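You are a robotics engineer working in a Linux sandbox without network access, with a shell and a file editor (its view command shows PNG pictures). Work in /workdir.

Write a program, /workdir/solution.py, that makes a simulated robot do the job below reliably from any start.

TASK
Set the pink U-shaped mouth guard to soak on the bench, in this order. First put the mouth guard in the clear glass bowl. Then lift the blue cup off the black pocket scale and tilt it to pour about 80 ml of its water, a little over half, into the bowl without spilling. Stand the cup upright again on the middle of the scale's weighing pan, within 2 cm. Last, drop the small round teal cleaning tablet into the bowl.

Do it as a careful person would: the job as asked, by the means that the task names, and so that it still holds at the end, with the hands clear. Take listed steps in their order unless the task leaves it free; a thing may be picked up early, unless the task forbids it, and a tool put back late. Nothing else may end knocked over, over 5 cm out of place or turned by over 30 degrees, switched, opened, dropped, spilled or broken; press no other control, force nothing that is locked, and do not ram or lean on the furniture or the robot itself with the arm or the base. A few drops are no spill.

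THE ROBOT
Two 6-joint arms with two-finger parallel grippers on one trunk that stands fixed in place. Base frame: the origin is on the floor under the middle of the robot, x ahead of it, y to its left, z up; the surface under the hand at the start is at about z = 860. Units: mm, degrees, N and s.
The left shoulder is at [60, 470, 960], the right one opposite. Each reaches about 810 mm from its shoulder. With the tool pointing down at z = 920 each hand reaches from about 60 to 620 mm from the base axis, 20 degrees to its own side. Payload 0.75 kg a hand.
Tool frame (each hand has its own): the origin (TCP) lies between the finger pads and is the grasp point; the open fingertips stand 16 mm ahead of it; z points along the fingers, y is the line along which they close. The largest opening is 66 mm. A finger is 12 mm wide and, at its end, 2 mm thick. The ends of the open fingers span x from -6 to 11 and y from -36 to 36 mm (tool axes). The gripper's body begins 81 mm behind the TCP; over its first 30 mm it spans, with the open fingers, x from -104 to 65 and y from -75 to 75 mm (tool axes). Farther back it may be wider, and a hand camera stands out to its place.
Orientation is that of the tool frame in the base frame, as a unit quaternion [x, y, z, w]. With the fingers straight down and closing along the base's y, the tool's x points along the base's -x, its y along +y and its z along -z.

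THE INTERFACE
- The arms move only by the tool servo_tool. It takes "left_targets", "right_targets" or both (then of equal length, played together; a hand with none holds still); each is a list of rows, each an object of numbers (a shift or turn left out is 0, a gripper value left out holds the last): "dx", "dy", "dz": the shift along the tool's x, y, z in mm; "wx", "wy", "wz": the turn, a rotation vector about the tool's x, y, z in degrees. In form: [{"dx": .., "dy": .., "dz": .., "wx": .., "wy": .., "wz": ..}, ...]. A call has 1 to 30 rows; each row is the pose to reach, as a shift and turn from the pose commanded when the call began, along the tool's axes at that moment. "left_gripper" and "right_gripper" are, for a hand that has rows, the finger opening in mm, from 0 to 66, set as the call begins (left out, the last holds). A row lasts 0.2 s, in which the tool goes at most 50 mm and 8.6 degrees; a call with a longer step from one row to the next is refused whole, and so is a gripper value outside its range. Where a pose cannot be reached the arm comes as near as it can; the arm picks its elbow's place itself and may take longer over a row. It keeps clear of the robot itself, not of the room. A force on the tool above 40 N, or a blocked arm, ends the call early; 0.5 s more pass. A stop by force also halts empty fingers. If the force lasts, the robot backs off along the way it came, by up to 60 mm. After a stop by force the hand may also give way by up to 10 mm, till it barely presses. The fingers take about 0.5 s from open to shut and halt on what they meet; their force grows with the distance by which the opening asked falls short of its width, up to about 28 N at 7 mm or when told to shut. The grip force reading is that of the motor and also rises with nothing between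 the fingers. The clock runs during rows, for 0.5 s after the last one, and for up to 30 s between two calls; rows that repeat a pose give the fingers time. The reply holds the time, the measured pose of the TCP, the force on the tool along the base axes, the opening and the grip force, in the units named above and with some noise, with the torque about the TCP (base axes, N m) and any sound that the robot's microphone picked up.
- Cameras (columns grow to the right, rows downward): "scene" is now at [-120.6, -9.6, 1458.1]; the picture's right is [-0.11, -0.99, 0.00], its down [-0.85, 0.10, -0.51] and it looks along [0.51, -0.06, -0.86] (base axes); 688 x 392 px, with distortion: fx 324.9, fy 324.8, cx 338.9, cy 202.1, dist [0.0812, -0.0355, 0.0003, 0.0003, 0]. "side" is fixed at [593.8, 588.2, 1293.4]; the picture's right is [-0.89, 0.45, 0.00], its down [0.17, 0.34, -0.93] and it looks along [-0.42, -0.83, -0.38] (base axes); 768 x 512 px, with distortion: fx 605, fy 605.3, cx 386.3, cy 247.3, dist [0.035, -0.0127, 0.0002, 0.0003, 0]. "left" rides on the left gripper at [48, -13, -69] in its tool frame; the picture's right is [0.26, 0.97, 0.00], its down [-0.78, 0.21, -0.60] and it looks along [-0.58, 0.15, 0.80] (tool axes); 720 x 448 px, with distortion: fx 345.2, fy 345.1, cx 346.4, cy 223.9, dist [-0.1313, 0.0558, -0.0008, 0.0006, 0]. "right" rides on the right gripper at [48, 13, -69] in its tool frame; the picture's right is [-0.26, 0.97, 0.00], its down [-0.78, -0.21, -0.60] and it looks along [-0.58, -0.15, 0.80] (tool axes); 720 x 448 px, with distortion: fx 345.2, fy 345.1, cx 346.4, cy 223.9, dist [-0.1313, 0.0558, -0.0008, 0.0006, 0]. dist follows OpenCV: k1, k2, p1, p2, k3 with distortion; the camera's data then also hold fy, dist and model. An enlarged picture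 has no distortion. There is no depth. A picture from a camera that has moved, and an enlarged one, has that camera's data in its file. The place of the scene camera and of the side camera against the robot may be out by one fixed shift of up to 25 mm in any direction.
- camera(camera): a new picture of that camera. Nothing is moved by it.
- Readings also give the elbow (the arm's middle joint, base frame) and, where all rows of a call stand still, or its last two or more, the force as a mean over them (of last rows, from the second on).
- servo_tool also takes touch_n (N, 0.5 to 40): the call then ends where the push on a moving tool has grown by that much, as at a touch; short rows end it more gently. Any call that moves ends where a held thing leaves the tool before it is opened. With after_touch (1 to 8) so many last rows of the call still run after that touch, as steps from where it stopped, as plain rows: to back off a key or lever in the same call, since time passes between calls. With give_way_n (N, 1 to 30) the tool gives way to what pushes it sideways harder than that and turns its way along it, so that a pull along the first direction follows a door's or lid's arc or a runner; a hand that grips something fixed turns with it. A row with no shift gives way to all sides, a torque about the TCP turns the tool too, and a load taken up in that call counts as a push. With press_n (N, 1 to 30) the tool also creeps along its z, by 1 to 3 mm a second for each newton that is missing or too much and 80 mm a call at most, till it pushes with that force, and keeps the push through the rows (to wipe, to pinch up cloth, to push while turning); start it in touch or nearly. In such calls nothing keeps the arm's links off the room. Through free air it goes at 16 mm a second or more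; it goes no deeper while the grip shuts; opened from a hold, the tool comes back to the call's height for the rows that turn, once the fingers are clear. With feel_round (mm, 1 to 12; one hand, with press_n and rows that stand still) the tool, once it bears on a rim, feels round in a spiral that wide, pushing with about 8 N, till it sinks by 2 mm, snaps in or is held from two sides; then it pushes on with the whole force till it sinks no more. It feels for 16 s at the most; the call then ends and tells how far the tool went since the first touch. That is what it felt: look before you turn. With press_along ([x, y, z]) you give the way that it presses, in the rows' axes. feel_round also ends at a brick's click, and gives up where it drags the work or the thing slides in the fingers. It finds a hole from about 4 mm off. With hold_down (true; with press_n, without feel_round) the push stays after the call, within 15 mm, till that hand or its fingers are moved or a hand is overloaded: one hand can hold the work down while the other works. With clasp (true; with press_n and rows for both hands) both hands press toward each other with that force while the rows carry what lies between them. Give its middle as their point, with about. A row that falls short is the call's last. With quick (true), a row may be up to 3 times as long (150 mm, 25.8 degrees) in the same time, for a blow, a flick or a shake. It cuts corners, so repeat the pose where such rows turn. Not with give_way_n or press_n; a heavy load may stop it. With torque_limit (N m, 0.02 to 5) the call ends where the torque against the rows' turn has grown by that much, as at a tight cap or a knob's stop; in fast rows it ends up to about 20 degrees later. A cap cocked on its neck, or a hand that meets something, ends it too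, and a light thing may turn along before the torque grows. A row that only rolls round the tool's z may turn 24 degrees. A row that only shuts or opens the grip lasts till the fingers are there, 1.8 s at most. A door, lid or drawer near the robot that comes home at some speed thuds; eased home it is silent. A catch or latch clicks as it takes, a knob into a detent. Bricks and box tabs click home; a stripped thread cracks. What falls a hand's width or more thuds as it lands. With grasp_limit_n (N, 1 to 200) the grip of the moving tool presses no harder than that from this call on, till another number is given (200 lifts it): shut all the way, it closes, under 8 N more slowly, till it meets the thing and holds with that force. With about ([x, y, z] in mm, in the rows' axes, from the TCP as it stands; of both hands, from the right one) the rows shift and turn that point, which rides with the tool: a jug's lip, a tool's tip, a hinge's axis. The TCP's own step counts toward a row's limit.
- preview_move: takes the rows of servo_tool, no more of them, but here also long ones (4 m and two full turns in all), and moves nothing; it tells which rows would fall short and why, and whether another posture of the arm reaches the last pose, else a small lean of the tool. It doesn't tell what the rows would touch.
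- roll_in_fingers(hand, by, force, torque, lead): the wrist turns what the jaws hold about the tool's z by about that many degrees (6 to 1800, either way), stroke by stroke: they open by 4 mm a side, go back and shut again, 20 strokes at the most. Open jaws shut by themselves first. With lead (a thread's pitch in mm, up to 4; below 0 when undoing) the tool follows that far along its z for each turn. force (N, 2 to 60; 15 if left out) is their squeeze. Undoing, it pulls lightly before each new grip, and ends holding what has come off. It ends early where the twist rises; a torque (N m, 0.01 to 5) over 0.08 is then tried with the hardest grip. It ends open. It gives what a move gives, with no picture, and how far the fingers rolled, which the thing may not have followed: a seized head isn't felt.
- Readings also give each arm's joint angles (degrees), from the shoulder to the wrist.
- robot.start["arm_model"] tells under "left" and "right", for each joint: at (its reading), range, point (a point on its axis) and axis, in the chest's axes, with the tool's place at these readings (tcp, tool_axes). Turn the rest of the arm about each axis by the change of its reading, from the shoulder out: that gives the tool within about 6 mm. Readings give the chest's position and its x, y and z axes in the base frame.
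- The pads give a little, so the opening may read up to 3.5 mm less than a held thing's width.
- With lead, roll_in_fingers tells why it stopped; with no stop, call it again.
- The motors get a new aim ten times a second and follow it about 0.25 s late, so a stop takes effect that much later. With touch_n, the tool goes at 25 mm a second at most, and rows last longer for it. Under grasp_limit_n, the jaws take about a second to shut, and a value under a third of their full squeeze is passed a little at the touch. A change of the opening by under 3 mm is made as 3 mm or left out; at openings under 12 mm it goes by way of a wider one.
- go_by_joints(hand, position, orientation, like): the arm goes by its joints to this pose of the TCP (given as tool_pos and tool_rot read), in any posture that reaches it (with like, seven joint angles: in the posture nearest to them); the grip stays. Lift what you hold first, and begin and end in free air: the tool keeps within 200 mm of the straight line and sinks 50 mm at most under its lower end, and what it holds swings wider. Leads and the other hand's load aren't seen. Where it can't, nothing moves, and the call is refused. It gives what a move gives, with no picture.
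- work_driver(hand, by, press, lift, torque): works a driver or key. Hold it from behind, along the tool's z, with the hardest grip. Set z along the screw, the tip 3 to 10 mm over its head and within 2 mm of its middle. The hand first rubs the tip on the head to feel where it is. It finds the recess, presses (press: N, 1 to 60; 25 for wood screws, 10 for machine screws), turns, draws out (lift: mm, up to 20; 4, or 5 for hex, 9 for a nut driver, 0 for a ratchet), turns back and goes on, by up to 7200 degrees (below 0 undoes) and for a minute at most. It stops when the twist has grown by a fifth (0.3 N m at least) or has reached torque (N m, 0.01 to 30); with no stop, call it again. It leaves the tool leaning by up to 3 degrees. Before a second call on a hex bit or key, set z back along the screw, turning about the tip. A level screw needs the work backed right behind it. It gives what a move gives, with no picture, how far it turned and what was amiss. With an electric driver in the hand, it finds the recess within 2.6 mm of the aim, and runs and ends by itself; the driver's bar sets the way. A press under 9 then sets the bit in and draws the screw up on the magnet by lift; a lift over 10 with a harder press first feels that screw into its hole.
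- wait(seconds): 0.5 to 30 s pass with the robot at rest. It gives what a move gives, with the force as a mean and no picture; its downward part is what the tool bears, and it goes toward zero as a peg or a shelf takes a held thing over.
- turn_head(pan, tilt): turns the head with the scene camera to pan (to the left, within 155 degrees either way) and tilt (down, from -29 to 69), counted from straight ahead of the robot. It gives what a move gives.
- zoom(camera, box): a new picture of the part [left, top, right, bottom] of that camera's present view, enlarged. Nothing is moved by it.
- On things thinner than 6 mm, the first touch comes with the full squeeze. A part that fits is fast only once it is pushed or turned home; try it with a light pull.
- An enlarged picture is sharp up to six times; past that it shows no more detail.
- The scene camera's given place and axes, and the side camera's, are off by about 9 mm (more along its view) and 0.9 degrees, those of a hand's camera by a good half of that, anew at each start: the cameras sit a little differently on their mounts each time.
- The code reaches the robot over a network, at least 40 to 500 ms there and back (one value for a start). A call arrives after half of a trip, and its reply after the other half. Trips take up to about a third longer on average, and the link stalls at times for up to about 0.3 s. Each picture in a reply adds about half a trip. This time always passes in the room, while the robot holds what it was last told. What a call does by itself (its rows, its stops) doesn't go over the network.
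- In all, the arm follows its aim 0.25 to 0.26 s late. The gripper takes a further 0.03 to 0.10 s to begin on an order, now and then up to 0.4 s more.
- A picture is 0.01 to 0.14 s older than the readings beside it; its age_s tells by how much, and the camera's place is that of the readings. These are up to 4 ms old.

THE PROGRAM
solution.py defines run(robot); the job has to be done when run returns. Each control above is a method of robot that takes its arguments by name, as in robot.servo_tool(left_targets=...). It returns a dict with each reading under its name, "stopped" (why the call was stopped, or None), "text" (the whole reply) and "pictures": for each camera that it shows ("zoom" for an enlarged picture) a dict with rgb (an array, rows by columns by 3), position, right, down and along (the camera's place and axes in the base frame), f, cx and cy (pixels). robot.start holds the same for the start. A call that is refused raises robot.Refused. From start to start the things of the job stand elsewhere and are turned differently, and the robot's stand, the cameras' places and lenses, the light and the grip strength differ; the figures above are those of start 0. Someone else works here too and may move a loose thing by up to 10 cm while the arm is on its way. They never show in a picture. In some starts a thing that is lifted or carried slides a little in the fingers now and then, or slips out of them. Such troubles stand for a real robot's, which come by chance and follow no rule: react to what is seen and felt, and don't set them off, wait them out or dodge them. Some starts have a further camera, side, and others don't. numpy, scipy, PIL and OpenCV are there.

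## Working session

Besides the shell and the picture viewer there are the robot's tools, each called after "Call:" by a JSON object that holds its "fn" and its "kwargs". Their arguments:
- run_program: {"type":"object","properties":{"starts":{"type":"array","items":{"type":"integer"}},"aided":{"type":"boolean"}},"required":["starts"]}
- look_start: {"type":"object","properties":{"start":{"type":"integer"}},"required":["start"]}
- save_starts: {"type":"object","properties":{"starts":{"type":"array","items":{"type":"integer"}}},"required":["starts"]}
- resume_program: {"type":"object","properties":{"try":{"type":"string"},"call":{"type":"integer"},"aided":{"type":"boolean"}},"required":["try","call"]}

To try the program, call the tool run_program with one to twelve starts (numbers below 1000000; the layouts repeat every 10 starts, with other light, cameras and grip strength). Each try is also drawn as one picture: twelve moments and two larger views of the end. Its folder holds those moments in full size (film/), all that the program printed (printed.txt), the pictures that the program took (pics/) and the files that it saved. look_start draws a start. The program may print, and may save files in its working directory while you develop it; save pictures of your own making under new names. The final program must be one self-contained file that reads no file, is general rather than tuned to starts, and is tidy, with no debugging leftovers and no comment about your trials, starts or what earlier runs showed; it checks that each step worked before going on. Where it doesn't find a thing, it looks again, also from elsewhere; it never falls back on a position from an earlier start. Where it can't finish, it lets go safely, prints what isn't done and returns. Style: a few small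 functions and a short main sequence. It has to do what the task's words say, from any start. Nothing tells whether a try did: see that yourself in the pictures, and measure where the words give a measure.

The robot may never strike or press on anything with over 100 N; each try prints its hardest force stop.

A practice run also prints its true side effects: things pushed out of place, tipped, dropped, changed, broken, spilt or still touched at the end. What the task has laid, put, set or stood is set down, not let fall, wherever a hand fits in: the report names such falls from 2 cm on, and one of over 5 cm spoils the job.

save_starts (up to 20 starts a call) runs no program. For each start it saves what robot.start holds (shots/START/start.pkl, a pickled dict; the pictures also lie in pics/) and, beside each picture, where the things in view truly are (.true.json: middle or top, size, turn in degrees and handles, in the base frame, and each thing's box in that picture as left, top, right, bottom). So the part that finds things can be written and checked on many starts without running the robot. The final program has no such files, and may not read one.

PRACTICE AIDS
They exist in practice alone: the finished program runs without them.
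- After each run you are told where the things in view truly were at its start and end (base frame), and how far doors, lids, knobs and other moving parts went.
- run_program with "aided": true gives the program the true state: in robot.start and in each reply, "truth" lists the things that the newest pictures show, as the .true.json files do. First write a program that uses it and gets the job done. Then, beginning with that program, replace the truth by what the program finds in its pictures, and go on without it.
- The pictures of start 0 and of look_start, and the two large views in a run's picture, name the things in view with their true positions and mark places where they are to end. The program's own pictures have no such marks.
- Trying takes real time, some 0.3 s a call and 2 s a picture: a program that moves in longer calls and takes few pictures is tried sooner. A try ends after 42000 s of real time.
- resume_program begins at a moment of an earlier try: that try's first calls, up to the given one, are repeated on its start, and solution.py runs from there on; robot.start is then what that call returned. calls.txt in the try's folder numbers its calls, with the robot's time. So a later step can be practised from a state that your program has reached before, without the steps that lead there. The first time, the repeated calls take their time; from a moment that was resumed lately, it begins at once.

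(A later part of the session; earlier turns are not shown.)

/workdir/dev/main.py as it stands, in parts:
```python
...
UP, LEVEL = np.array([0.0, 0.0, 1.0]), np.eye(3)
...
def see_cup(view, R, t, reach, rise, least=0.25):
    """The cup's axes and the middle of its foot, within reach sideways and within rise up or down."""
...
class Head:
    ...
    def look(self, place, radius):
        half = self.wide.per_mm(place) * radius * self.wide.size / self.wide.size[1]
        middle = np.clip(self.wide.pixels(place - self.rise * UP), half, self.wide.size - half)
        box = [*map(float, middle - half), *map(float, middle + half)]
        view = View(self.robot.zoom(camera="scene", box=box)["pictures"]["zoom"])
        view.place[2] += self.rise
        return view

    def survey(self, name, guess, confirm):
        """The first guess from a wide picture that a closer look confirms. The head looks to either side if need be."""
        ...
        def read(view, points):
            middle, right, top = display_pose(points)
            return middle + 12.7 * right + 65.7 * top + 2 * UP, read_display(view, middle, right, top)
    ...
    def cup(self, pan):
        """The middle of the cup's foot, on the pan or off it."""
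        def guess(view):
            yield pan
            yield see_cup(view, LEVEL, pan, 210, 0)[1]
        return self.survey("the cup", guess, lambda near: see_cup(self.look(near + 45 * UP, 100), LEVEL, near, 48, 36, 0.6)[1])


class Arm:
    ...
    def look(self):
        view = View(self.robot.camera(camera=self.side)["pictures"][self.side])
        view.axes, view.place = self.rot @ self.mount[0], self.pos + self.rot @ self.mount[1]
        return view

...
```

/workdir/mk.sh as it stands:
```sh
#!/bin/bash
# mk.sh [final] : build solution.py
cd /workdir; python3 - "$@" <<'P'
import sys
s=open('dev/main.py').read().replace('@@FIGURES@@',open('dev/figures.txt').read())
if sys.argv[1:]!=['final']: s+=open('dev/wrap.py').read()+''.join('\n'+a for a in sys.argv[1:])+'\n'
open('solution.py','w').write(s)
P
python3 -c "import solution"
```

Call:
{"fn": "run_program", "kwargs": {"starts": [530,531,532,533,534,535,536,537,538,539]}}

```text
start 530: the program ran to its end; ended at 183 s after 167 calls; force stops 0; side effects: none; picture: runs/058_start530/film.png
truly, at the start (base frame, mm): mouth guard middle [326.0, -324.0, 865.0], turned 149.0 degrees; glass blending bowl middle [308.0, -86.0, 885.0], turned 104.0 degrees; rinse cup middle [424.0, 125.0, 927.0], turned -95.0 degrees; pocket scale pan top [424.0, 125.0, 879.0], turned -95.0 degrees; cleaning tablet middle [454.0, -318.0, 864.0], turned 163.0 degrees; tare button middle [357.0, 96.0, 879.0], slid to -0.0 (shut 0.0, open 3.0); pocket scale middle [404.0, 126.0, 869.0], turned -95.0 degrees; battery test button middle [541.0, -335.0, 883.0], slid to -0.0 (shut 0.0, open 3.0); sunday morning lid middle [518.0, -427.0, 884.0], turned to -0.0 degrees (shut 0.0, open 110.0); monday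 morning lid middle [515.0, -453.0, 884.0], turned to -0.0 degrees (shut 0.0, open 110.0); battery tester middle [575.0, -315.0, 877.0], turned -95.0 degrees; battery contact spring middle [606.0, -292.0, 887.0], slid to -0.0 (shut 0.0, open 3.0); tuesday morning lid middle [513.0, -479.0, 884.0], turned to -0.0 degrees (shut 0.0, open 110.0); wednesday morning lid middle [511.0, -505.0, 884.0], turned to -0.0 degrees (shut 0.0, open 110.0); lipstick cap middle [589.0, 70.0, 910.0], turned -95.0 degrees; morning pill organizer middle [513.0, -506.0, 871.0], turned -95.0 degrees
truly, at the end (base frame, mm): mouth guard middle [312.0, -81.0, 877.0], turned 167.0 degrees; glass blending bowl middle [308.0, -86.0, 885.0], turned 104.0 degrees; rinse cup middle [420.0, 124.0, 927.0], turned -96.0 degrees; pocket scale pan top [423.0, 125.0, 879.0], turned -95.0 degrees; cleaning tablet middle [310.0, -88.0, 869.0], turned 108.0 degrees; tuesday morning lid middle [513.0, -479.0, 884.0], turned to -0.0 degrees (shut 0.0, open 110.0); wednesday morning lid middle [511.0, -505.0, 884.0], turned to -0.0 degrees (shut 0.0, open 110.0); monday morning lid middle [515.0, -453.0, 884.0], turned to -0.0 degrees (shut 0.0, open 110.0); thursday morning lid middle [508.0, -532.0, 884.0], turned to -0.0 degrees (shut 0.0, open 110.0); sunday morning lid middle [518.0, -427.0, 884.0], turned to -0.0 degrees (shut 0.0, open 110.0); friday morning lid middle [506.0, -558.0, 884.0], turned to -0.0 degrees (shut 0.0, open 110.0); distilled water bottle cap middle [621.0, 428.0, 1021.0], turned -95.0 degrees; saturday morning lid middle [504.0, -584.0, 884.0], turned to -0.0 degrees (shut 0.0, open 110.0); morning pill organizer middle [513.0, -506.0, 871.0], turned -95.0 degrees; battery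 test button middle [541.0, -335.0, 883.0], slid to -0.0 (shut 0.0, open 3.0); distilled water bottle middle [621.0, 428.0, 943.0], turned -95.0 degrees
truly, parts that move: tare button slides from 0 (shut) to 3 (open) mm: -0 at the start, -0 to -0 on the way, -0 at the end; battery test button slides from 0 (shut) to 3 (open) mm: -0 at the start, -0 to -0 on the way, -0 at the end; sunday morning lid turns from 0 (shut) to 110 (open) degrees: -0 at the start, -0 to -0 on the way, -0 at the end; monday morning lid turns from 0 (shut) to 110 (open) degrees: -0 at the start, -0 to -0 on the way, -0 at the end; battery contact spring slides from 0 (shut) to 3 (open) mm: -0 at the start, -0 to -0 on the way, -0 at the end; tuesday morning lid turns from 0 (shut) to 110 (open) degrees: -0 at the start, -0 to -0 on the way, -0 at the end; wednesday morning lid turns from 0 (shut) to 110 (open) degrees: -0 at the start, -0 to -0 on the way, -0 at the end; thursday morning lid turns from 0 (shut) to 110 (open) degrees: -0 at the start, -0 to -0 on the way, -0 at the end
Poured 83 g; the cup stands 3 mm off the middle.
Done.

start 531: the program ran to its end; ended at 209 s after 167 calls; force stops 0; side effects: none; picture: runs/058_start531/film.png
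truly, at the start (base frame, mm): mouth guard middle [395.0, -142.0, 865.0], turned 158.0 degrees; glass blending bowl middle [491.0, 72.0, 885.0], turned 76.0 degrees; rinse cup middle [478.0, 217.0, 927.0], turned -94.0 degrees; pocket scale pan top [478.0, 217.0, 879.0], turned -94.0 degrees; cleaning tablet middle [492.0, -259.0, 864.0], turned 76.0 degrees; tare button middle [412.0, 187.0, 879.0], slid to -0.0 (shut 0.0, open 3.0); pocket scale middle [458.0, 218.0, 869.0], turned -94.0 degrees; lipstick cap middle [645.0, 165.0, 910.0], turned -94.0 degrees; battery test button middle [605.0, -240.0, 883.0], slid to -0.0 (shut 0.0, open 3.0); bronzer compact lid middle [638.0, 65.0, 872.0], turned to -0.0 degrees (shut 0.0, open 120.0); lipstick middle [645.0, 165.0, 893.0], turned -94.0 degrees
truly, at the end (base frame, mm): mouth guard middle [482.0, 59.0, 878.0], turned -141.0 degrees; glass blending bowl middle [491.0, 72.0, 885.0], turned 76.0 degrees; rinse cup middle [478.0, 214.0, 927.0], turned -95.0 degrees; pocket scale pan top [478.0, 217.0, 879.0], turned -94.0 degrees; cleaning tablet middle [511.0, 84.0, 869.0], turned 19.0 degrees; saturday morning lid middle [572.0, -490.0, 884.0], turned to -0.0 degrees (shut 0.0, open 110.0); friday morning lid middle [574.0, -464.0, 884.0], turned to -0.0 degrees (shut 0.0, open 110.0); thursday morning lid middle [576.0, -438.0, 884.0], turned to -0.0 degrees (shut 0.0, open 110.0); wednesday morning lid middle [577.0, -411.0, 884.0], turned to -0.0 degrees (shut 0.0, open 110.0); tuesday morning lid middle [579.0, -385.0, 884.0], turned to -0.0 degrees (shut 0.0, open 110.0); distilled water bottle cap middle [670.0, 524.0, 1021.0], turned -94.0 degrees; morning pill organizer middle [580.0, -412.0,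 871.0], turned -94.0 degrees; vitamin tablet middle [570.0, -561.0, 867.0], turned -94.0 degrees; monday morning lid middle [581.0, -359.0, 884.0], turned to -0.0 degrees (shut 0.0, open 110.0); vitamin tablet middle [569.0, -589.0, 867.0], turned -94.0 degrees; tare button middle [412.0, 187.0, 879.0], slid to -0.0 (shut 0.0, open 3.0)
truly, parts that move: tare button slides from 0 (shut) to 3 (open) mm: -0 at the start, -0 to -0 on the way, -0 at the end; battery test button slides from 0 (shut) to 3 (open) mm: -0 at the start, -0 to -0 on the way, -0 at the end; bronzer compact lid turns from 0 (shut) to 120 (open) degrees: -0 at the start, -0 to -0 on the way, -0 at the end; saturday morning lid turns from 0 (shut) to 110 (open) degrees: -0 at the start, -0 to -0 on the way, -0 at the end; friday morning lid turns from 0 (shut) to 110 (open) degrees: -0 at the start, -0 to -0 on the way, -0 at the end; thursday morning lid turns from 0 (shut) to 110 (open) degrees: -0 at the start, -0 to -0 on the way, -0 at the end; wednesday morning lid turns from 0 (shut) to 110 (open) degrees: -0 at the start, -0 to -0 on the way, -0 at the end; tuesday morning lid turns from 0 (shut) to 110 (open) degrees: -0 at the start, -0 to -0 on the way, -0 at the end
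Poured 87 g; the cup stands 2 mm off the middle.
Done.

start 532: the program ran to its end; ended at 212 s after 167 calls; force stops 0; side effects: none; picture: runs/058_start532/film.png
truly, at the start (base frame, mm): mouth guard middle [246.0, -172.0, 865.0], turned -150.0 degrees; glass blending bowl middle [393.0, -142.0, 885.0], turned 46.0 degrees; rinse cup middle [376.0, 159.0, 927.0], turned -90.0 degrees; pocket scale pan top [376.0, 159.0, 879.0], turned -90.0 degrees; cleaning tablet middle [316.0, -249.0, 864.0], turned -151.0 degrees; tare button middle [312.0, 125.0, 879.0], slid to -0.0 (shut 0.0, open 3.0); pocket scale middle [356.0, 159.0, 869.0], turned -90.0 degrees; battery test button middle [531.0, -289.0, 883.0], slid to -0.0 (shut 0.0, open 3.0); lipstick cap middle [546.0, 117.0, 910.0], turned -90.0 degrees; lipstick middle [546.0, 117.0, 893.0], turned -90.0 degrees; battery tester middle [564.0, -268.0, 877.0], turned -90.0 degrees; sunday morning lid middle [515.0, -383.0, 884.0], turned to -0.0 degrees (shut 0.0, open 110.0); bronzer compact lid middle [546.0, 17.0, 872.0], turned to -0.0 degrees (shut 0.0, open 120.0); bronzer compact middle [546.0, 17.0, 864.0], turned -90.0 degrees; monday morning lid middle [515.0, -409.0, 884.0], turned to -0.0 degrees (shut 0.0, open 110.0); tuesday morning lid middle [515.0, -436.0, 884.0], turned to -0.0 degrees (shut 0.0, open 110.0)
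truly, at the end (base frame, mm): mouth guard middle [400.0, -152.0, 874.0], turned -66.0 degrees; glass blending bowl middle [394.0, -141.0, 885.0], turned 45.0 degrees; rinse cup middle [373.0, 158.0, 927.0], turned -91.0 degrees; pocket scale pan top [376.0, 159.0, 879.0], turned -90.0 degrees; cleaning tablet middle [400.0, -140.0, 881.0], turned 126.0 degrees; distilled water bottle cap middle [549.0, 477.0, 1021.0], turned -90.0 degrees; distilled water bottle middle [549.0, 477.0, 943.0], turned -90.0 degrees; wednesday morning lid middle [515.0, -462.0, 884.0], turned to -0.0 degrees (shut 0.0, open 110.0); thursday morning lid middle [515.0, -489.0, 884.0], turned to -0.0 degrees (shut 0.0, open 110.0); tuesday morning lid middle [515.0, -436.0, 884.0], turned to -0.0 degrees (shut 0.0, open 110.0); friday morning lid middle [514.0, -515.0, 884.0], turned to -0.0 degrees (shut 0.0, open 110.0); monday morning lid middle [515.0, -409.0, 884.0], turned to -0.0 degrees (shut 0.0, open 110.0); saturday morning lid middle [514.0, -541.0, 884.0], turned to -0.0 degrees (shut 0.0, open 110.0); sunday morning lid middle [515.0, -383.0, 884.0], turned to -0.0 degrees (shut 0.0, open 110.0); morning pill organizer middle [517.0, -462.0, 871.0], turned -90.0 degrees; silver ring middle [520.0, 398.0, 867.0], turned -90.0 degrees
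truly, parts that move: tare button slides from 0 (shut) to 3 (open) mm: -0 at the start, -0 to -0 on the way, -0 at the end; battery test button slides from 0 (shut) to 3 (open) mm: -0 at the start, -0 to -0 on the way, -0 at the end; sunday morning lid turns from 0 (shut) to 110 (open) degrees: -0 at the start, -0 to -0 on the way, -0 at the end; bronzer compact lid turns from 0 (shut) to 120 (open) degrees: -0 at the start, -0 to -0 on the way, -0 at the end; monday morning lid turns from 0 (shut) to 110 (open) degrees: -0 at the start, -0 to -0 on the way, -0 at the end; tuesday morning lid turns from 0 (shut) to 110 (open) degrees: -0 at the start, -0 to -0 on the way, -0 at the end; wednesday morning lid turns from 0 (shut) to 110 (open) degrees: -0 at the start, -0 to -0 on the way, -0 at the end; thursday morning lid turns from 0 (shut) to 110 (open) degrees: -0 at the start, -0 to -0 on the way, -0 at the end
Poured 88 g; the cup stands 3 mm off the middle.
Done.

start 533: the program ran to its end; ended at 183 s after 167 calls; force stops 0; side effects: none; picture: runs/058_start533/film.png
truly, at the start (base frame, mm): mouth guard middle [353.0, -203.0, 865.0], turned 67.0 degrees; glass blending bowl middle [356.0, -58.0, 885.0], turned -16.0 degrees; rinse cup middle [373.0, 105.0, 927.0], turned -90.0 degrees; pocket scale pan top [373.0, 105.0, 879.0], turned -90.0 degrees; cleaning tablet middle [325.0, -291.0, 864.0], turned 6.0 degrees; tare button middle [309.0, 71.0, 879.0], slid to -0.0 (shut 0.0, open 3.0); pocket scale middle [353.0, 105.0, 869.0], turned -90.0 degrees; battery test button middle [531.0, -341.0, 883.0], slid to -0.0 (shut 0.0, open 3.0); lipstick cap middle [543.0, 66.0, 910.0], turned -90.0 degrees; battery tester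 middle [563.0, -319.0, 877.0], turned -90.0 degrees; lipstick middle [543.0, 66.0, 893.0], turned -90.0 degrees; sunday morning lid middle [516.0, -435.0, 884.0], turned to -0.0 degrees (shut 0.0, open 110.0); monday morning lid middle [516.0, -462.0, 884.0], turned to -0.0 degrees (shut 0.0, open 110.0); bronzer compact lid middle [543.0, -34.0, 872.0], turned to -0.0 degrees (shut 0.0, open 120.0); tuesday morning lid middle [516.0, -488.0, 884.0], turned to -0.0 degrees (shut 0.0, open 110.0); bronzer compact middle [543.0, -34.0, 864.0], turned -90.0 degrees
truly, at the end (base frame, mm): mouth guard middle [342.0, -59.0, 877.0], turned 104.0 degrees; glass blending bowl middle [356.0, -58.0, 885.0], turned -16.0 degrees; rinse cup middle [371.0, 104.0, 927.0], turned -89.0 degrees; pocket scale pan top [373.0, 105.0, 879.0], turned -90.0 degrees; cleaning tablet middle [369.0, -69.0, 869.0], turned -59.0 degrees; distilled water bottle cap middle [542.0, 426.0, 1021.0], turned -90.0 degrees; distilled water bottle middle [542.0, 426.0, 943.0], turned -90.0 degrees; monday morning lid middle [516.0, -462.0, 884.0], turned to -0.0 degrees (shut 0.0, open 110.0); tuesday morning lid middle [516.0, -488.0, 884.0], turned to -0.0 degrees (shut 0.0, open 110.0); sunday morning lid middle [516.0, -435.0, 884.0], turned to -0.0 degrees (shut 0.0, open 110.0); wednesday morning lid middle [516.0, -514.0, 884.0], turned to -0.0 degrees (shut 0.0, open 110.0); thursday morning lid middle [516.0, -541.0, 884.0], turned to -0.0 degrees (shut 0.0, open 110.0); friday morning lid middle [516.0, -567.0, 884.0], turned to -0.0 degrees (shut 0.0, open 110.0); morning pill organizer middle [518.0, -514.0, 871.0], turned -90.0 degrees; saturday morning lid middle [516.0, -594.0,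 884.0], turned to -0.0 degrees (shut 0.0, open 110.0); press-on nail strip middle [532.0, 536.0, 866.0], turned -90.0 degrees
truly, parts that move: tare button slides from 0 (shut) to 3 (open) mm: -0 at the start, -0 to -0 on the way, -0 at the end; battery test button slides from 0 (shut) to 3 (open) mm: -0 at the start, -0 to -0 on the way, -0 at the end; sunday morning lid turns from 0 (shut) to 110 (open) degrees: -0 at the start, -0 to -0 on the way, -0 at the end; monday morning lid turns from 0 (shut) to 110 (open) degrees: -0 at the start, -0 to -0 on the way, -0 at the end; bronzer compact lid turns from 0 (shut) to 120 (open) degrees: -0 at the start, -0 to -0 on the way, -0 at the end; tuesday morning lid turns from 0 (shut) to 110 (open) degrees: -0 at the start, -0 to -0 on the way, -0 at the end; wednesday morning lid turns from 0 (shut) to 110 (open) degrees: -0 at the start, -0 to -0 on the way, -0 at the end; thursday morning lid turns from 0 (shut) to 110 (open) degrees: -0 at the start, -0 to -0 on the way, -0 at the end
Poured 81 g; the cup stands 2 mm off the middle.
Done.

start 534: the program ran to its end; ended at 244 s after 172 calls; force stops 0; side effects: none; picture: runs/058_start534/film.png
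truly, at the start (base frame, mm): mouth guard middle [385.0, -194.0, 865.0], turned -48.0 degrees; glass blending bowl middle [456.0, 90.0, 885.0], turned -173.0 degrees; rinse cup middle [419.0, 290.0, 927.0], turned -92.0 degrees; pocket scale pan top [419.0, 290.0, 879.0], turned -92.0 degrees; cleaning tablet middle [399.0, -87.0, 864.0], turned 52.0 degrees; tare button middle [354.0, 258.0, 879.0], slid to -0.0 (shut 0.0, open 3.0); pocket scale middle [399.0, 290.0, 869.0], turned -92.0 degrees; lipstick cap middle [587.0, 243.0, 910.0], turned -92.0 degrees; battery test button middle [558.0, -164.0, 883.0], slid to -0.0 (shut 0.0, open 3.0); lipstick middle [587.0, 243.0, 893.0], turned -92.0 degrees; bronzer compact lid middle [583.0, 143.0, 872.0], turned to -0.0 degrees (shut 0.0, open 120.0); bronzer compact middle [583.0, 143.0, 864.0], turned -92.0 degrees; sunday morning lid middle [539.0, -257.0, 884.0], turned to -0.0 degrees (shut 0.0, open 110.0); monday morning lid middle [538.0, -283.0, 884.0], turned to -0.0 degrees (shut 0.0, open 110.0); battery tester middle [591.0, -143.0, 877.0], turned -92.0 degrees; tuesday morning lid middle [537.0, -309.0, 884.0], turned to -0.0 degrees (shut 0.0, open 110.0)
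truly, at the end (base frame, mm): mouth guard middle [450.0, 86.0, 877.0], turned 113.0 degrees; glass blending bowl middle [456.0, 90.0, 885.0], turned -173.0 degrees; rinse cup middle [421.0, 289.0, 927.0], turned -93.0 degrees; pocket scale pan top [419.0, 290.0, 879.0], turned -92.0 degrees; cleaning tablet middle [470.0, 107.0, 869.0], turned -26.0 degrees; tare button middle [354.0, 258.0, 879.0], slid to -0.0 (shut 0.0, open 3.0); pocket scale middle [399.0, 290.0, 869.0], turned -92.0 degrees; distilled water bottle cap middle [602.0, 602.0, 1021.0], turned -92.0 degrees; saturday morning lid middle [532.0, -415.0, 884.0], turned to -0.0 degrees (shut 0.0, open 110.0); friday morning lid middle [534.0, -388.0, 884.0], turned to -0.0 degrees (shut 0.0, open 110.0); vitamin tablet middle [533.0, -486.0, 867.0], turned -92.0 degrees; vitamin tablet middle [532.0, -514.0, 867.0], turned -92.0 degrees; thursday morning lid middle [535.0, -362.0, 884.0], turned to -0.0 degrees (shut 0.0, open 110.0); vitamin tablet middle [531.0, -542.0, 867.0], turned -92.0 degrees; tablet dish middle [546.0, -516.0, 868.0], turned -92.0 degrees; wednesday morning lid middle [536.0, -336.0, 884.0], turned to -0.0 degrees (shut 0.0, open 110.0)
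truly, parts that move: tare button slides from 0 (shut) to 3 (open) mm: -0 at the start, -0 to -0 on the way, -0 at the end; battery test button slides from 0 (shut) to 3 (open) mm: -0 at the start, -0 to -0 on the way, -0 at the end; bronzer compact lid turns from 0 (shut) to 120 (open) degrees: -0 at the start, -0 to -0 on the way, -0 at the end; sunday morning lid turns from 0 (shut) to 110 (open) degrees: -0 at the start, -0 to -0 on the way, -0 at the end; monday morning lid turns from 0 (shut) to 110 (open) degrees: -0 at the start, -0 to -0 on the way, -0 at the end; tuesday morning lid turns from 0 (shut) to 110 (open) degrees: -0 at the start, -0 to -0 on the way, -0 at the end; saturday morning lid turns from 0 (shut) to 110 (open) degrees: -0 at the start, -0 to -0 on the way, -0 at the end; friday morning lid turns from 0 (shut) to 110 (open) degrees: -0 at the start, -0 to -0 on the way, -0 at the end
Poured 82 g; the cup stands 1 mm off the middle.
Done.

start 535: the program ran to its end; ended at 189 s after 167 calls; force stops 0; side effects: none; picture: runs/058_start535/film.png
truly, at the start (base frame, mm): mouth guard middle [341.0, -278.0, 865.0], turned -142.0 degrees; glass blending bowl middle [389.0, -14.0, 885.0], turned -135.0 degrees; rinse cup middle [390.0, 165.0, 927.0], turned -86.0 degrees; pocket scale pan top [390.0, 165.0, 879.0], turned -86.0 degrees; cleaning tablet middle [468.0, -180.0, 864.0], turned -39.0 degrees; tare button middle [329.0, 127.0, 879.0], slid to -0.0 (shut 0.0, open 3.0); pocket scale middle [370.0, 164.0, 869.0], turned -86.0 degrees; lipstick cap middle [563.0, 136.0, 910.0], turned -86.0 degrees; battery test button middle [576.0, -271.0, 883.0], slid to -0.0 (shut 0.0, open 3.0); lipstick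 middle [563.0, 136.0, 893.0], turned -86.0 degrees; bronzer compact lid middle [569.0, 36.0, 872.0], turned to -0.0 degrees (shut 0.0, open 120.0); bronzer compact middle [569.0, 36.0, 864.0], turned -86.0 degrees; battery tester middle [606.0, -247.0, 877.0], turned -86.0 degrees; sunday morning lid middle [566.0, -366.0, 884.0], turned to -0.0 degrees (shut 0.0, open 110.0); monday morning lid middle [568.0, -392.0, 884.0], turned to -0.0 degrees (shut 0.0, open 110.0); tuesday morning lid middle [569.0, -418.0, 884.0], turned to -0.0 degrees (shut 0.0, open 110.0)
truly, at the end (base frame, mm): mouth guard middle [391.0, 1.0, 877.0], turned -156.0 degrees; glass blending bowl middle [387.0, -17.0, 885.0], turned -134.0 degrees; rinse cup middle [391.0, 166.0, 927.0], turned -86.0 degrees; pocket scale pan top [390.0, 165.0, 879.0], turned -86.0 degrees; cleaning tablet middle [389.0, -17.0, 869.0], turned -120.0 degrees; distilled water bottle cap middle [540.0, 495.0, 1021.0], turned -86.0 degrees; distilled water bottle middle [540.0, 495.0, 943.0], turned -86.0 degrees; silver ring middle [517.0, 414.0, 867.0], turned -86.0 degrees; gold ring middle [547.0, 415.0, 866.0], turned -86.0 degrees; wednesday morning lid middle [571.0, -445.0, 884.0], turned to -0.0 degrees (shut 0.0, open 110.0); thursday morning lid middle [573.0, -471.0, 884.0], turned to -0.0 degrees (shut 0.0, open 110.0); jewelry dish middle [538.0, 375.0, 868.0], turned -86.0 degrees; tuesday morning lid middle [569.0, -418.0, 884.0], turned to -0.0 degrees (shut 0.0, open 110.0); press-on nail strip middle [523.0, 604.0, 866.0], turned -86.0 degrees; friday morning lid middle [574.0, -497.0, 884.0], turned to -0.0 degrees (shut 0.0, open 110.0); monday morning lid middle [568.0, -392.0, 884.0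], turned to -0.0 degrees (shut 0.0, open 110.0)
truly, parts that move: tare button slides from 0 (shut) to 3 (open) mm: -0 at the start, -0 to -0 on the way, -0 at the end; battery test button slides from 0 (shut) to 3 (open) mm: -0 at the start, -0 to -0 on the way, -0 at the end; bronzer compact lid turns from 0 (shut) to 120 (open) degrees: -0 at the start, -0 to -0 on the way, -0 at the end; sunday morning lid turns from 0 (shut) to 110 (open) degrees: -0 at the start, -0 to -0 on the way, -0 at the end; monday morning lid turns from 0 (shut) to 110 (open) degrees: -0 at the start, -0 to -0 on the way, -0 at the end; tuesday morning lid turns from 0 (shut) to 110 (open) degrees: -0 at the start, -0 to -0 on the way, -0 at the end; wednesday morning lid turns from 0 (shut) to 110 (open) degrees: -0 at the start, -0 to -0 on the way, -0 at the end; thursday morning lid turns from 0 (shut) to 110 (open) degrees: -0 at the start, -0 to -0 on the way, -0 at the end
Poured 81 g; the cup stands 1 mm off the middle.
Done.

start 536: the program ran to its end; ended at 234 s after 167 calls; force stops 0; side effects: none; picture: runs/058_start536/film.png
truly, at the start (base frame, mm): mouth guard middle [333.0, -308.0, 865.0], turned -123.0 degrees; glass blending bowl middle [375.0, -131.0, 885.0], turned -86.0 degrees; rinse cup middle [440.0, 82.0, 927.0], turned -96.0 degrees; pocket scale pan top [440.0, 82.0, 879.0], turned -96.0 degrees; cleaning tablet middle [478.0, -225.0, 864.0], turned -27.0 degrees; tare button middle [372.0, 55.0, 879.0], slid to -0.0 (shut 0.0, open 3.0); pocket scale middle [420.0, 84.0, 869.0], turned -96.0 degrees; lipstick cap middle [605.0, 25.0, 910.0], turned -96.0 degrees; battery test button middle [552.0, -379.0, 883.0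], slid to -0.0 (shut 0.0, open 3.0); lipstick middle [605.0, 25.0, 893.0], turned -96.0 degrees; bronzer compact lid middle [595.0, -74.0, 872.0], turned to -0.0 degrees (shut 0.0, open 120.0); bronzer compact middle [595.0, -74.0, 864.0], turned -96.0 degrees; battery tester middle [586.0, -360.0, 877.0], turned -96.0 degrees; battery contact spring middle [617.0, -337.0, 887.0], slid to -0.0 (shut 0.0, open 3.0); sunday morning lid middle [527.0, -470.0, 884.0], turned to -0.0 degrees (shut 0.0, open 110.0); monday morning lid middle [524.0, -496.0, 884.0], turned to -0.0 degrees (shut 0.0, open 110.0)
truly, at the end (base frame, mm): mouth guard middle [384.0, -141.0, 878.0], turned -105.0 degrees; glass blending bowl middle [375.0, -131.0, 885.0], turned -86.0 degrees; rinse cup middle [436.0, 80.0, 927.0], turned -99.0 degrees; pocket scale pan top [440.0, 82.0, 879.0], turned -96.0 degrees; cleaning tablet middle [377.0, -132.0, 869.0], turned -100.0 degrees; monday morning lid middle [524.0, -496.0, 884.0], turned to -0.0 degrees (shut 0.0, open 110.0); sunday morning lid middle [527.0, -470.0, 884.0], turned to -0.0 degrees (shut 0.0, open 110.0); tuesday morning lid middle [521.0, -523.0, 884.0], turned to -0.0 degrees (shut 0.0, open 110.0); wednesday morning lid middle [519.0, -549.0, 884.0], turned to -0.0 degrees (shut 0.0, open 110.0); thursday morning lid middle [516.0, -575.0, 884.0], turned to -0.0 degrees (shut 0.0, open 110.0); friday morning lid middle [513.0, -602.0, 884.0], turned to -0.0 degrees (shut 0.0, open 110.0); morning pill organizer middle [521.0, -549.0, 871.0], turned -96.0 degrees; saturday morning lid middle [511.0, -628.0, 884.0], turned to -0.0 degrees (shut 0.0, open 110.0); distilled water bottle cap middle [641.0, 383.0, 1021.0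], turned -96.0 degrees; battery test button middle [552.0, -379.0, 883.0], slid to -0.0 (shut 0.0, open 3.0); distilled water bottle middle [641.0, 383.0, 943.0], turned -96.0 degrees
truly, parts that move: tare button slides from 0 (shut) to 3 (open) mm: -0 at the start, -0 to -0 on the way, -0 at the end; battery test button slides from 0 (shut) to 3 (open) mm: -0 at the start, -0 to -0 on the way, -0 at the end; bronzer compact lid turns from 0 (shut) to 120 (open) degrees: -0 at the start, -0 to -0 on the way, -0 at the end; battery contact spring slides from 0 (shut) to 3 (open) mm: -0 at the start, -0 to -0 on the way, -0 at the end; sunday morning lid turns from 0 (shut) to 110 (open) degrees: -0 at the start, -0 to -0 on the way, -0 at the end; monday morning lid turns from 0 (shut) to 110 (open) degrees: -0 at the start, -0 to -0 on the way, -0 at the end; tuesday morning lid turns from 0 (shut) to 110 (open) degrees: -0 at the start, -0 to -0 on the way, -0 at the end; wednesday morning lid turns from 0 (shut) to 110 (open) degrees: -0 at the start, -0 to -0 on the way, -0 at the end
Poured 84 g; the cup stands 4 mm off the middle.
Done.

start 537: the program ran to its end; ended at 182 s after 167 calls; force stops 0; side effects: none; picture: runs/058_start537/film.png
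truly, at the start (base frame, mm): mouth guard middle [314.0, -203.0, 865.0], turned -169.0 degrees; glass blending bowl middle [450.0, -113.0, 885.0], turned 129.0 degrees; rinse cup middle [420.0, 127.0, 927.0], turned -85.0 degrees; pocket scale pan top [420.0, 127.0, 879.0], turned -85.0 degrees; cleaning tablet middle [425.0, -250.0, 864.0], turned 18.0 degrees; tare button middle [358.0, 88.0, 879.0], slid to -0.0 (shut 0.0, open 3.0); pocket scale middle [400.0, 125.0, 869.0], turned -85.0 degrees; lipstick cap middle [592.0, 100.0, 910.0], turned -85.0 degrees; lipstick middle [592.0, 100.0, 893.0], turned -85.0 degrees; bronzer compact lid middle [600.0, 1.0, 872.0], turned to -0.0 degrees (shut 0.0, open 120.0); battery test button middle [612.0, -306.0, 883.0], slid to -0.0 (shut 0.0, open 3.0); bronzer compact middle [600.0, 1.0, 864.0], turned -85.0 degrees; battery tester middle [642.0, -282.0, 877.0], turned -85.0 degrees; sunday morning lid middle [604.0, -401.0, 884.0], turned to -0.0 degrees (shut 0.0, open 110.0); top middle bench drawer middle [468.0, -70.0, 713.0], slid to 0.0 (shut 0.0, open 359.0)
truly, at the end (base frame, mm): mouth guard middle [461.0, -111.0, 874.0], turned 30.0 degrees; glass blending bowl middle [449.0, -113.0, 885.0], turned 129.0 degrees; rinse cup middle [417.0, 125.0, 927.0], turned -84.0 degrees; pocket scale pan top [420.0, 127.0, 879.0], turned -85.0 degrees; cleaning tablet middle [446.0, -115.0, 880.0], turned -58.0 degrees; distilled water bottle cap middle [564.0, 459.0, 1021.0], turned -85.0 degrees; distilled water bottle middle [564.0, 459.0, 943.0], turned -85.0 degrees; silver ring middle [542.0, 377.0, 867.0], turned -85.0 degrees; press-on nail strip middle [545.0, 568.0, 866.0], turned -85.0 degrees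; gold ring middle [572.0, 380.0, 866.0], turned -85.0 degrees; nail polish cap middle [557.0, 669.0, 913.0], turned -85.0 degrees; jewelry dish middle [563.0, 339.0, 868.0], turned -85.0 degrees; tuesday morning lid middle [608.0, -454.0, 884.0], turned to -0.0 degrees (shut 0.0, open 110.0); monday morning lid middle [606.0, -427.0, 884.0], turned to -0.0 degrees (shut 0.0, open 110.0); wednesday morning lid middle [610.0, -480.0, 884.0], turned to -0.0 degrees (shut 0.0, open 110.0); sunday morning lid middle [604.0, -401.0, 884.0], turned to -0.0 degrees (shut 0.0, open 110.0)
truly, parts that move: tare button slides from 0 (shut) to 3 (open) mm: -0 at the start, -0 to -0 on the way, -0 at the end; bronzer compact lid turns from 0 (shut) to 120 (open) degrees: -0 at the start, -0 to -0 on the way, -0 at the end; battery test button slides from 0 (shut) to 3 (open) mm: -0 at the start, -0 to -0 on the way, -0 at the end; sunday morning lid turns from 0 (shut) to 110 (open) degrees: -0 at the start, -0 to -0 on the way, -0 at the end; top middle bench drawer slides from 0 (shut) to 359 (open) mm: 0 at the start, 0 to 0 on the way, 0 at the end; tuesday morning lid turns from 0 (shut) to 110 (open) degrees: -0 at the start, -0 to -0 on the way, -0 at the end; monday morning lid turns from 0 (shut) to 110 (open) degrees: -0 at the start, -0 to -0 on the way, -0 at the end; wednesday morning lid turns from 0 (shut) to 110 (open) degrees: -0 at the start, -0 to -0 on the way, -0 at the end
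Poured 82 g; the cup stands 4 mm off the middle.
Done.

start 538: the program ran to its end; ended at 251 s after 167 calls; force stops 0; side effects: none; picture: runs/058_start538/film.png
truly, at the start (base frame, mm): mouth guard middle [281.0, -207.0, 865.0], turned 0.0 degrees; glass blending bowl middle [417.0, -36.0, 885.0], turned 127.0 degrees; rinse cup middle [444.0, 135.0, 927.0], turned -96.0 degrees; pocket scale pan top [444.0, 135.0, 879.0], turned -96.0 degrees; cleaning tablet middle [441.0, -192.0, 864.0], turned -107.0 degrees; tare button middle [377.0, 108.0, 879.0], slid to -0.0 (shut 0.0, open 3.0); pocket scale middle [424.0, 137.0, 869.0], turned -96.0 degrees; battery test button middle [557.0, -325.0, 883.0], slid to -0.0 (shut 0.0, open 3.0); lipstick cap middle [609.0, 79.0, 910.0], turned -96.0 degrees; battery tester middle [591.0, -307.0, 877.0], turned -96.0 degrees; sunday morning lid middle [532.0, -417.0, 884.0], turned to -0.0 degrees (shut 0.0, open 110.0); lipstick middle [609.0, 79.0, 893.0], turned -96.0 degrees; monday morning lid middle [529.0, -443.0, 884.0], turned to -0.0 degrees (shut 0.0, open 110.0); bronzer compact lid middle [599.0, -21.0, 872.0], turned to -0.0 degrees (shut 0.0, open 120.0); bronzer compact middle [599.0, -21.0, 864.0], turned -96.0 degrees; tuesday morning lid middle [527.0, -470.0, 884.0], turned to -0.0 degrees (shut 0.0, open 110.0)
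truly, at the end (base frame, mm): mouth guard middle [429.0, -31.0, 875.0], turned -89.0 degrees; glass blending bowl middle [417.0, -36.0, 885.0], turned 127.0 degrees; rinse cup middle [446.0, 137.0, 927.0], turned -96.0 degrees; pocket scale pan top [444.0, 135.0, 879.0], turned -96.0 degrees; cleaning tablet middle [405.0, -49.0, 873.0], turned -162.0 degrees; wednesday morning lid middle [524.0, -496.0, 884.0], turned to -0.0 degrees (shut 0.0, open 110.0); tuesday morning lid middle [527.0, -470.0, 884.0], turned to -0.0 degrees (shut 0.0, open 110.0); thursday morning lid middle [522.0, -522.0, 884.0], turned to -0.0 degrees (shut 0.0, open 110.0); monday morning lid middle [529.0, -443.0, 884.0], turned to -0.0 degrees (shut 0.0, open 110.0); friday morning lid middle [519.0, -548.0, 884.0], turned to -0.0 degrees (shut 0.0, open 110.0); sunday morning lid middle [532.0, -417.0, 884.0], turned to -0.0 degrees (shut 0.0, open 110.0); saturday morning lid middle [516.0, -575.0, 884.0], turned to -0.0 degrees (shut 0.0, open 110.0); morning pill organizer middle [527.0, -496.0, 871.0], turned -96.0 degrees; distilled water bottle cap middle [645.0, 437.0, 1021.0], turned -96.0 degrees; battery test button middle [557.0, -325.0, 883.0], slid to -0.0 (shut 0.0, open 3.0); vitamin tablet middle [510.0, -673.0, 867.0], turned -96.0 degrees
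truly, parts that move: tare button slides from 0 (shut) to 3 (open) mm: -0 at the start, -0 to -0 on the way, -0 at the end; battery test button slides from 0 (shut) to 3 (open) mm: -0 at the start, -0 to -0 on the way, -0 at the end; sunday morning lid turns from 0 (shut) to 110 (open) degrees: -0 at the start, -0 to -0 on the way, -0 at the end; monday morning lid turns from 0 (shut) to 110 (open) degrees: -0 at the start, -0 to -0 on the way, -0 at the end; bronzer compact lid turns from 0 (shut) to 120 (open) degrees: -0 at the start, -0 to -0 on the way, -0 at the end; tuesday morning lid turns from 0 (shut) to 110 (open) degrees: -0 at the start, -0 to -0 on the way, -0 at the end; wednesday morning lid turns from 0 (shut) to 110 (open) degrees: -0 at the start, -0 to -0 on the way, -0 at the end; thursday morning lid turns from 0 (shut) to 110 (open) degrees: -0 at the start, -0 to -0 on the way, -0 at the end
Poured 77 g; the cup stands 2 mm off the middle.
Done.

start 539: the program ran to its end; ended at 270 s after 167 calls; force stops 0; side effects: none; picture: runs/058_start539/film.png
truly, at the start (base frame, mm): mouth guard middle [334.0, -33.0, 865.0], turned 71.0 degrees; glass blending bowl middle [516.0, -42.0, 885.0], turned 119.0 degrees; rinse cup middle [398.0, 219.0, 927.0], turned -85.0 degrees; pocket scale pan top [398.0, 219.0, 879.0], turned -85.0 degrees; cleaning tablet middle [399.0, -224.0, 864.0], turned -132.0 degrees; tare button middle [337.0, 180.0, 879.0], slid to -0.0 (shut 0.0, open 3.0); pocket scale middle [378.0, 217.0, 869.0], turned -85.0 degrees; lipstick cap middle [570.0, 193.0, 910.0], turned -85.0 degrees; lipstick middle [570.0, 193.0, 893.0], turned -85.0 degrees; bronzer compact lid middle [578.0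, 93.0, 872.0], turned to -0.0 degrees (shut 0.0, open 120.0); bronzer compact middle [578.0, 93.0, 864.0], turned -85.0 degrees; bangle middle [543.0, 409.0, 867.0], turned -85.0 degrees; battery test button middle [591.0, -214.0, 883.0], slid to -0.0 (shut 0.0, open 3.0); jewelry dish middle [541.0, 431.0, 868.0], turned -85.0 degrees; comb middle [640.0, 258.0, 862.0], turned 5.0 degrees; silver ring middle [520.0, 469.0, 867.0], turned -85.0 degrees
truly, at the end (base frame, mm): mouth guard middle [510.0, -56.0, 877.0], turned 109.0 degrees; glass blending bowl middle [516.0, -41.0, 885.0], turned 119.0 degrees; rinse cup middle [399.0, 219.0, 927.0], turned -85.0 degrees; pocket scale pan top [398.0, 219.0, 879.0], turned -85.0 degrees; cleaning tablet middle [530.0, -40.0, 869.0], turned 144.0 degrees; distilled water bottle cap middle [541.0, 551.0, 1021.0], turned -85.0 degrees; distilled water bottle middle [541.0, 551.0, 943.0], turned -85.0 degrees; silver ring middle [520.0, 469.0, 867.0], turned -85.0 degrees; jewelry dish middle [541.0, 431.0, 868.0], turned -85.0 degrees; gold ring middle [550.0, 472.0, 866.0], turned -85.0 degrees; bangle middle [543.0, 409.0, 867.0], turned -85.0 degrees; pocket scale middle [378.0, 217.0, 869.0], turned -85.0 degrees; friday morning lid middle [594.0, -440.0, 884.0], turned to -0.0 degrees (shut 0.0, open 110.0); saturday morning lid middle [596.0, -467.0, 884.0], turned to -0.0 degrees (shut 0.0, open 110.0); thursday morning lid middle [592.0, -414.0, 884.0], turned to -0.0 degrees (shut 0.0, open 110.0); wednesday morning lid middle [590.0, -388.0, 884.0], turned to -0.0 degrees (shut 0.0, open 110.0)
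truly, parts that move: tare button slides from 0 (shut) to 3 (open) mm: -0 at the start, -0 to -0 on the way, -0 at the end; bronzer compact lid turns from 0 (shut) to 120 (open) degrees: -0 at the start, -0 to -0 on the way, -0 at the end; battery test button slides from 0 (shut) to 3 (open) mm: -0 at the start, -0 to -0 on the way, -0 at the end; sunday morning lid turns from 0 (shut) to 110 (open) degrees: -0 at the start, -0 to -0 on the way, -0 at the end; friday morning lid turns from 0 (shut) to 110 (open) degrees: -0 at the start, -0 to -0 on the way, -0 at the end; saturday morning lid turns from 0 (shut) to 110 (open) degrees: -0 at the start, -0 to -0 on the way, -0 at the end; thursday morning lid turns from 0 (shut) to 110 (open) degrees: -0 at the start, -0 to -0 on the way, -0 at the end; wednesday morning lid turns from 0 (shut) to 110 (open) degrees: -0 at the start, -0 to -0 on the way, -0 at the end
Poured 78 g; the cup stands 0 mm off the middle.
Done.
```

```bash
cd /workdir && cp solution.py dev/solution_058_final.py
```

```text
(no output)
```

View /workdir/runs/058_start532/film.png

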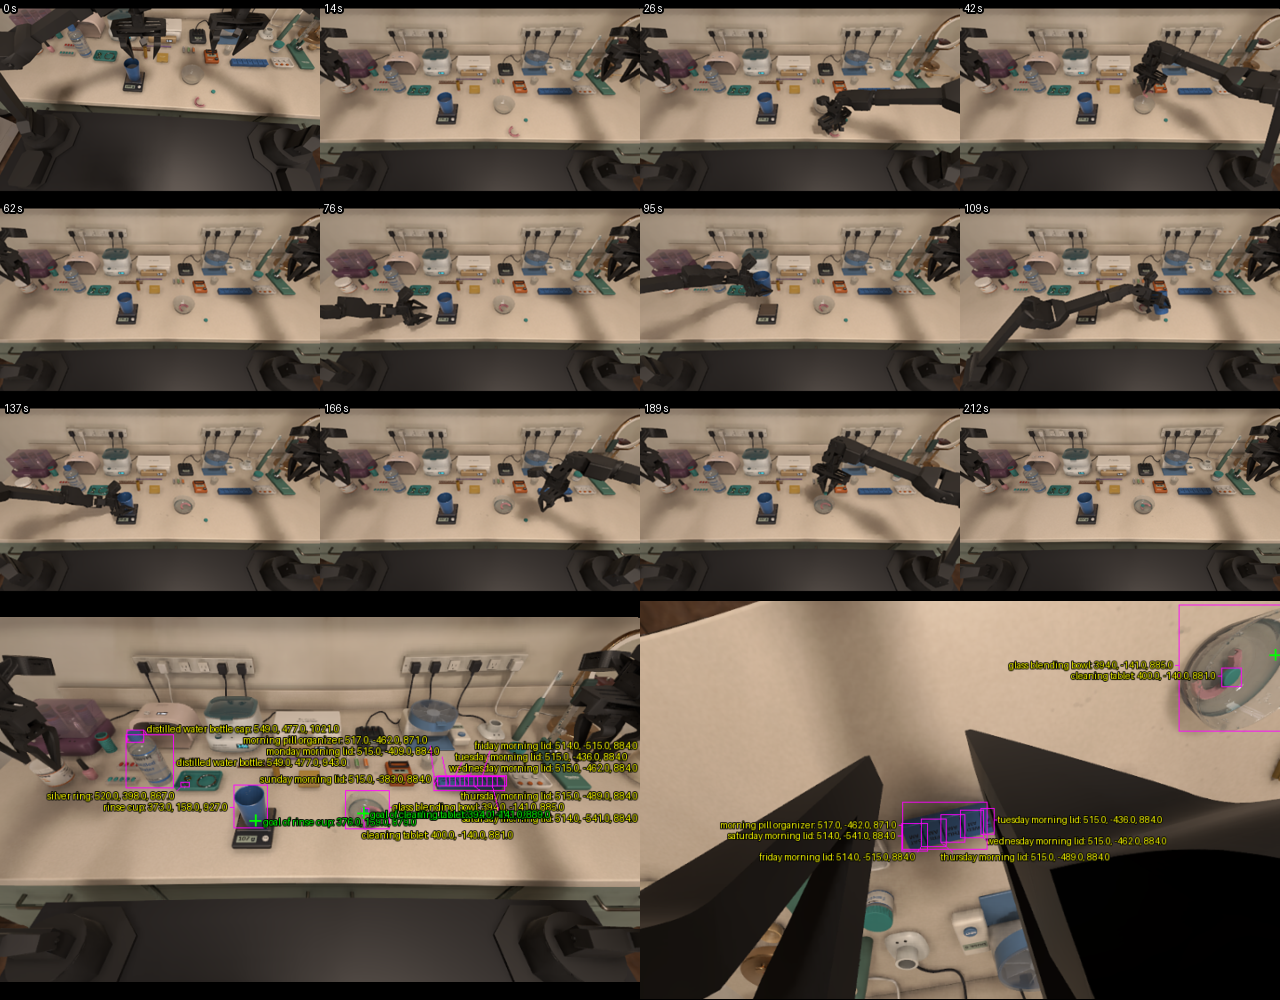

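```bash
cd /workdir && python3 - <<'P'
p='dev/main.py'; s=open(p).read()
a='''        return self.survey("the cup", guess, lambda near: see_cup(self.look(near + 45 * UP, 100), LEVEL, near, 48, 36, 0.6)[1])
'''
b='''
        def confirm(near):
            return see_cup(self.look(near + 45 * UP, 100), LEVEL, near, 48, 36, 0.6)[1]
        return self.survey("the cup", guess, confirm)
'''
assert s.count(a)==1; open(p,'w').write(s.replace(a,b))
P
./mk.sh final && cp solution.py dev/solution_059_final.py && cp dev/main.py dev/main_059.py && diff dev/solution_058_final.py solution.py; grep -n "open(\|pickle\|_log\|truth" solution.py
```

```text
332c332,335
<         return self.survey("the cup", guess, lambda near: see_cup(self.look(near + 45 * UP, 100), LEVEL, near, 48, 36, 0.6)[1])
---
> 
>         def confirm(near):
>             return see_cup(self.look(near + 45 * UP, 100), LEVEL, near, 48, 36, 0.6)[1]
>         return self.survey("the cup", guess, confirm)
```

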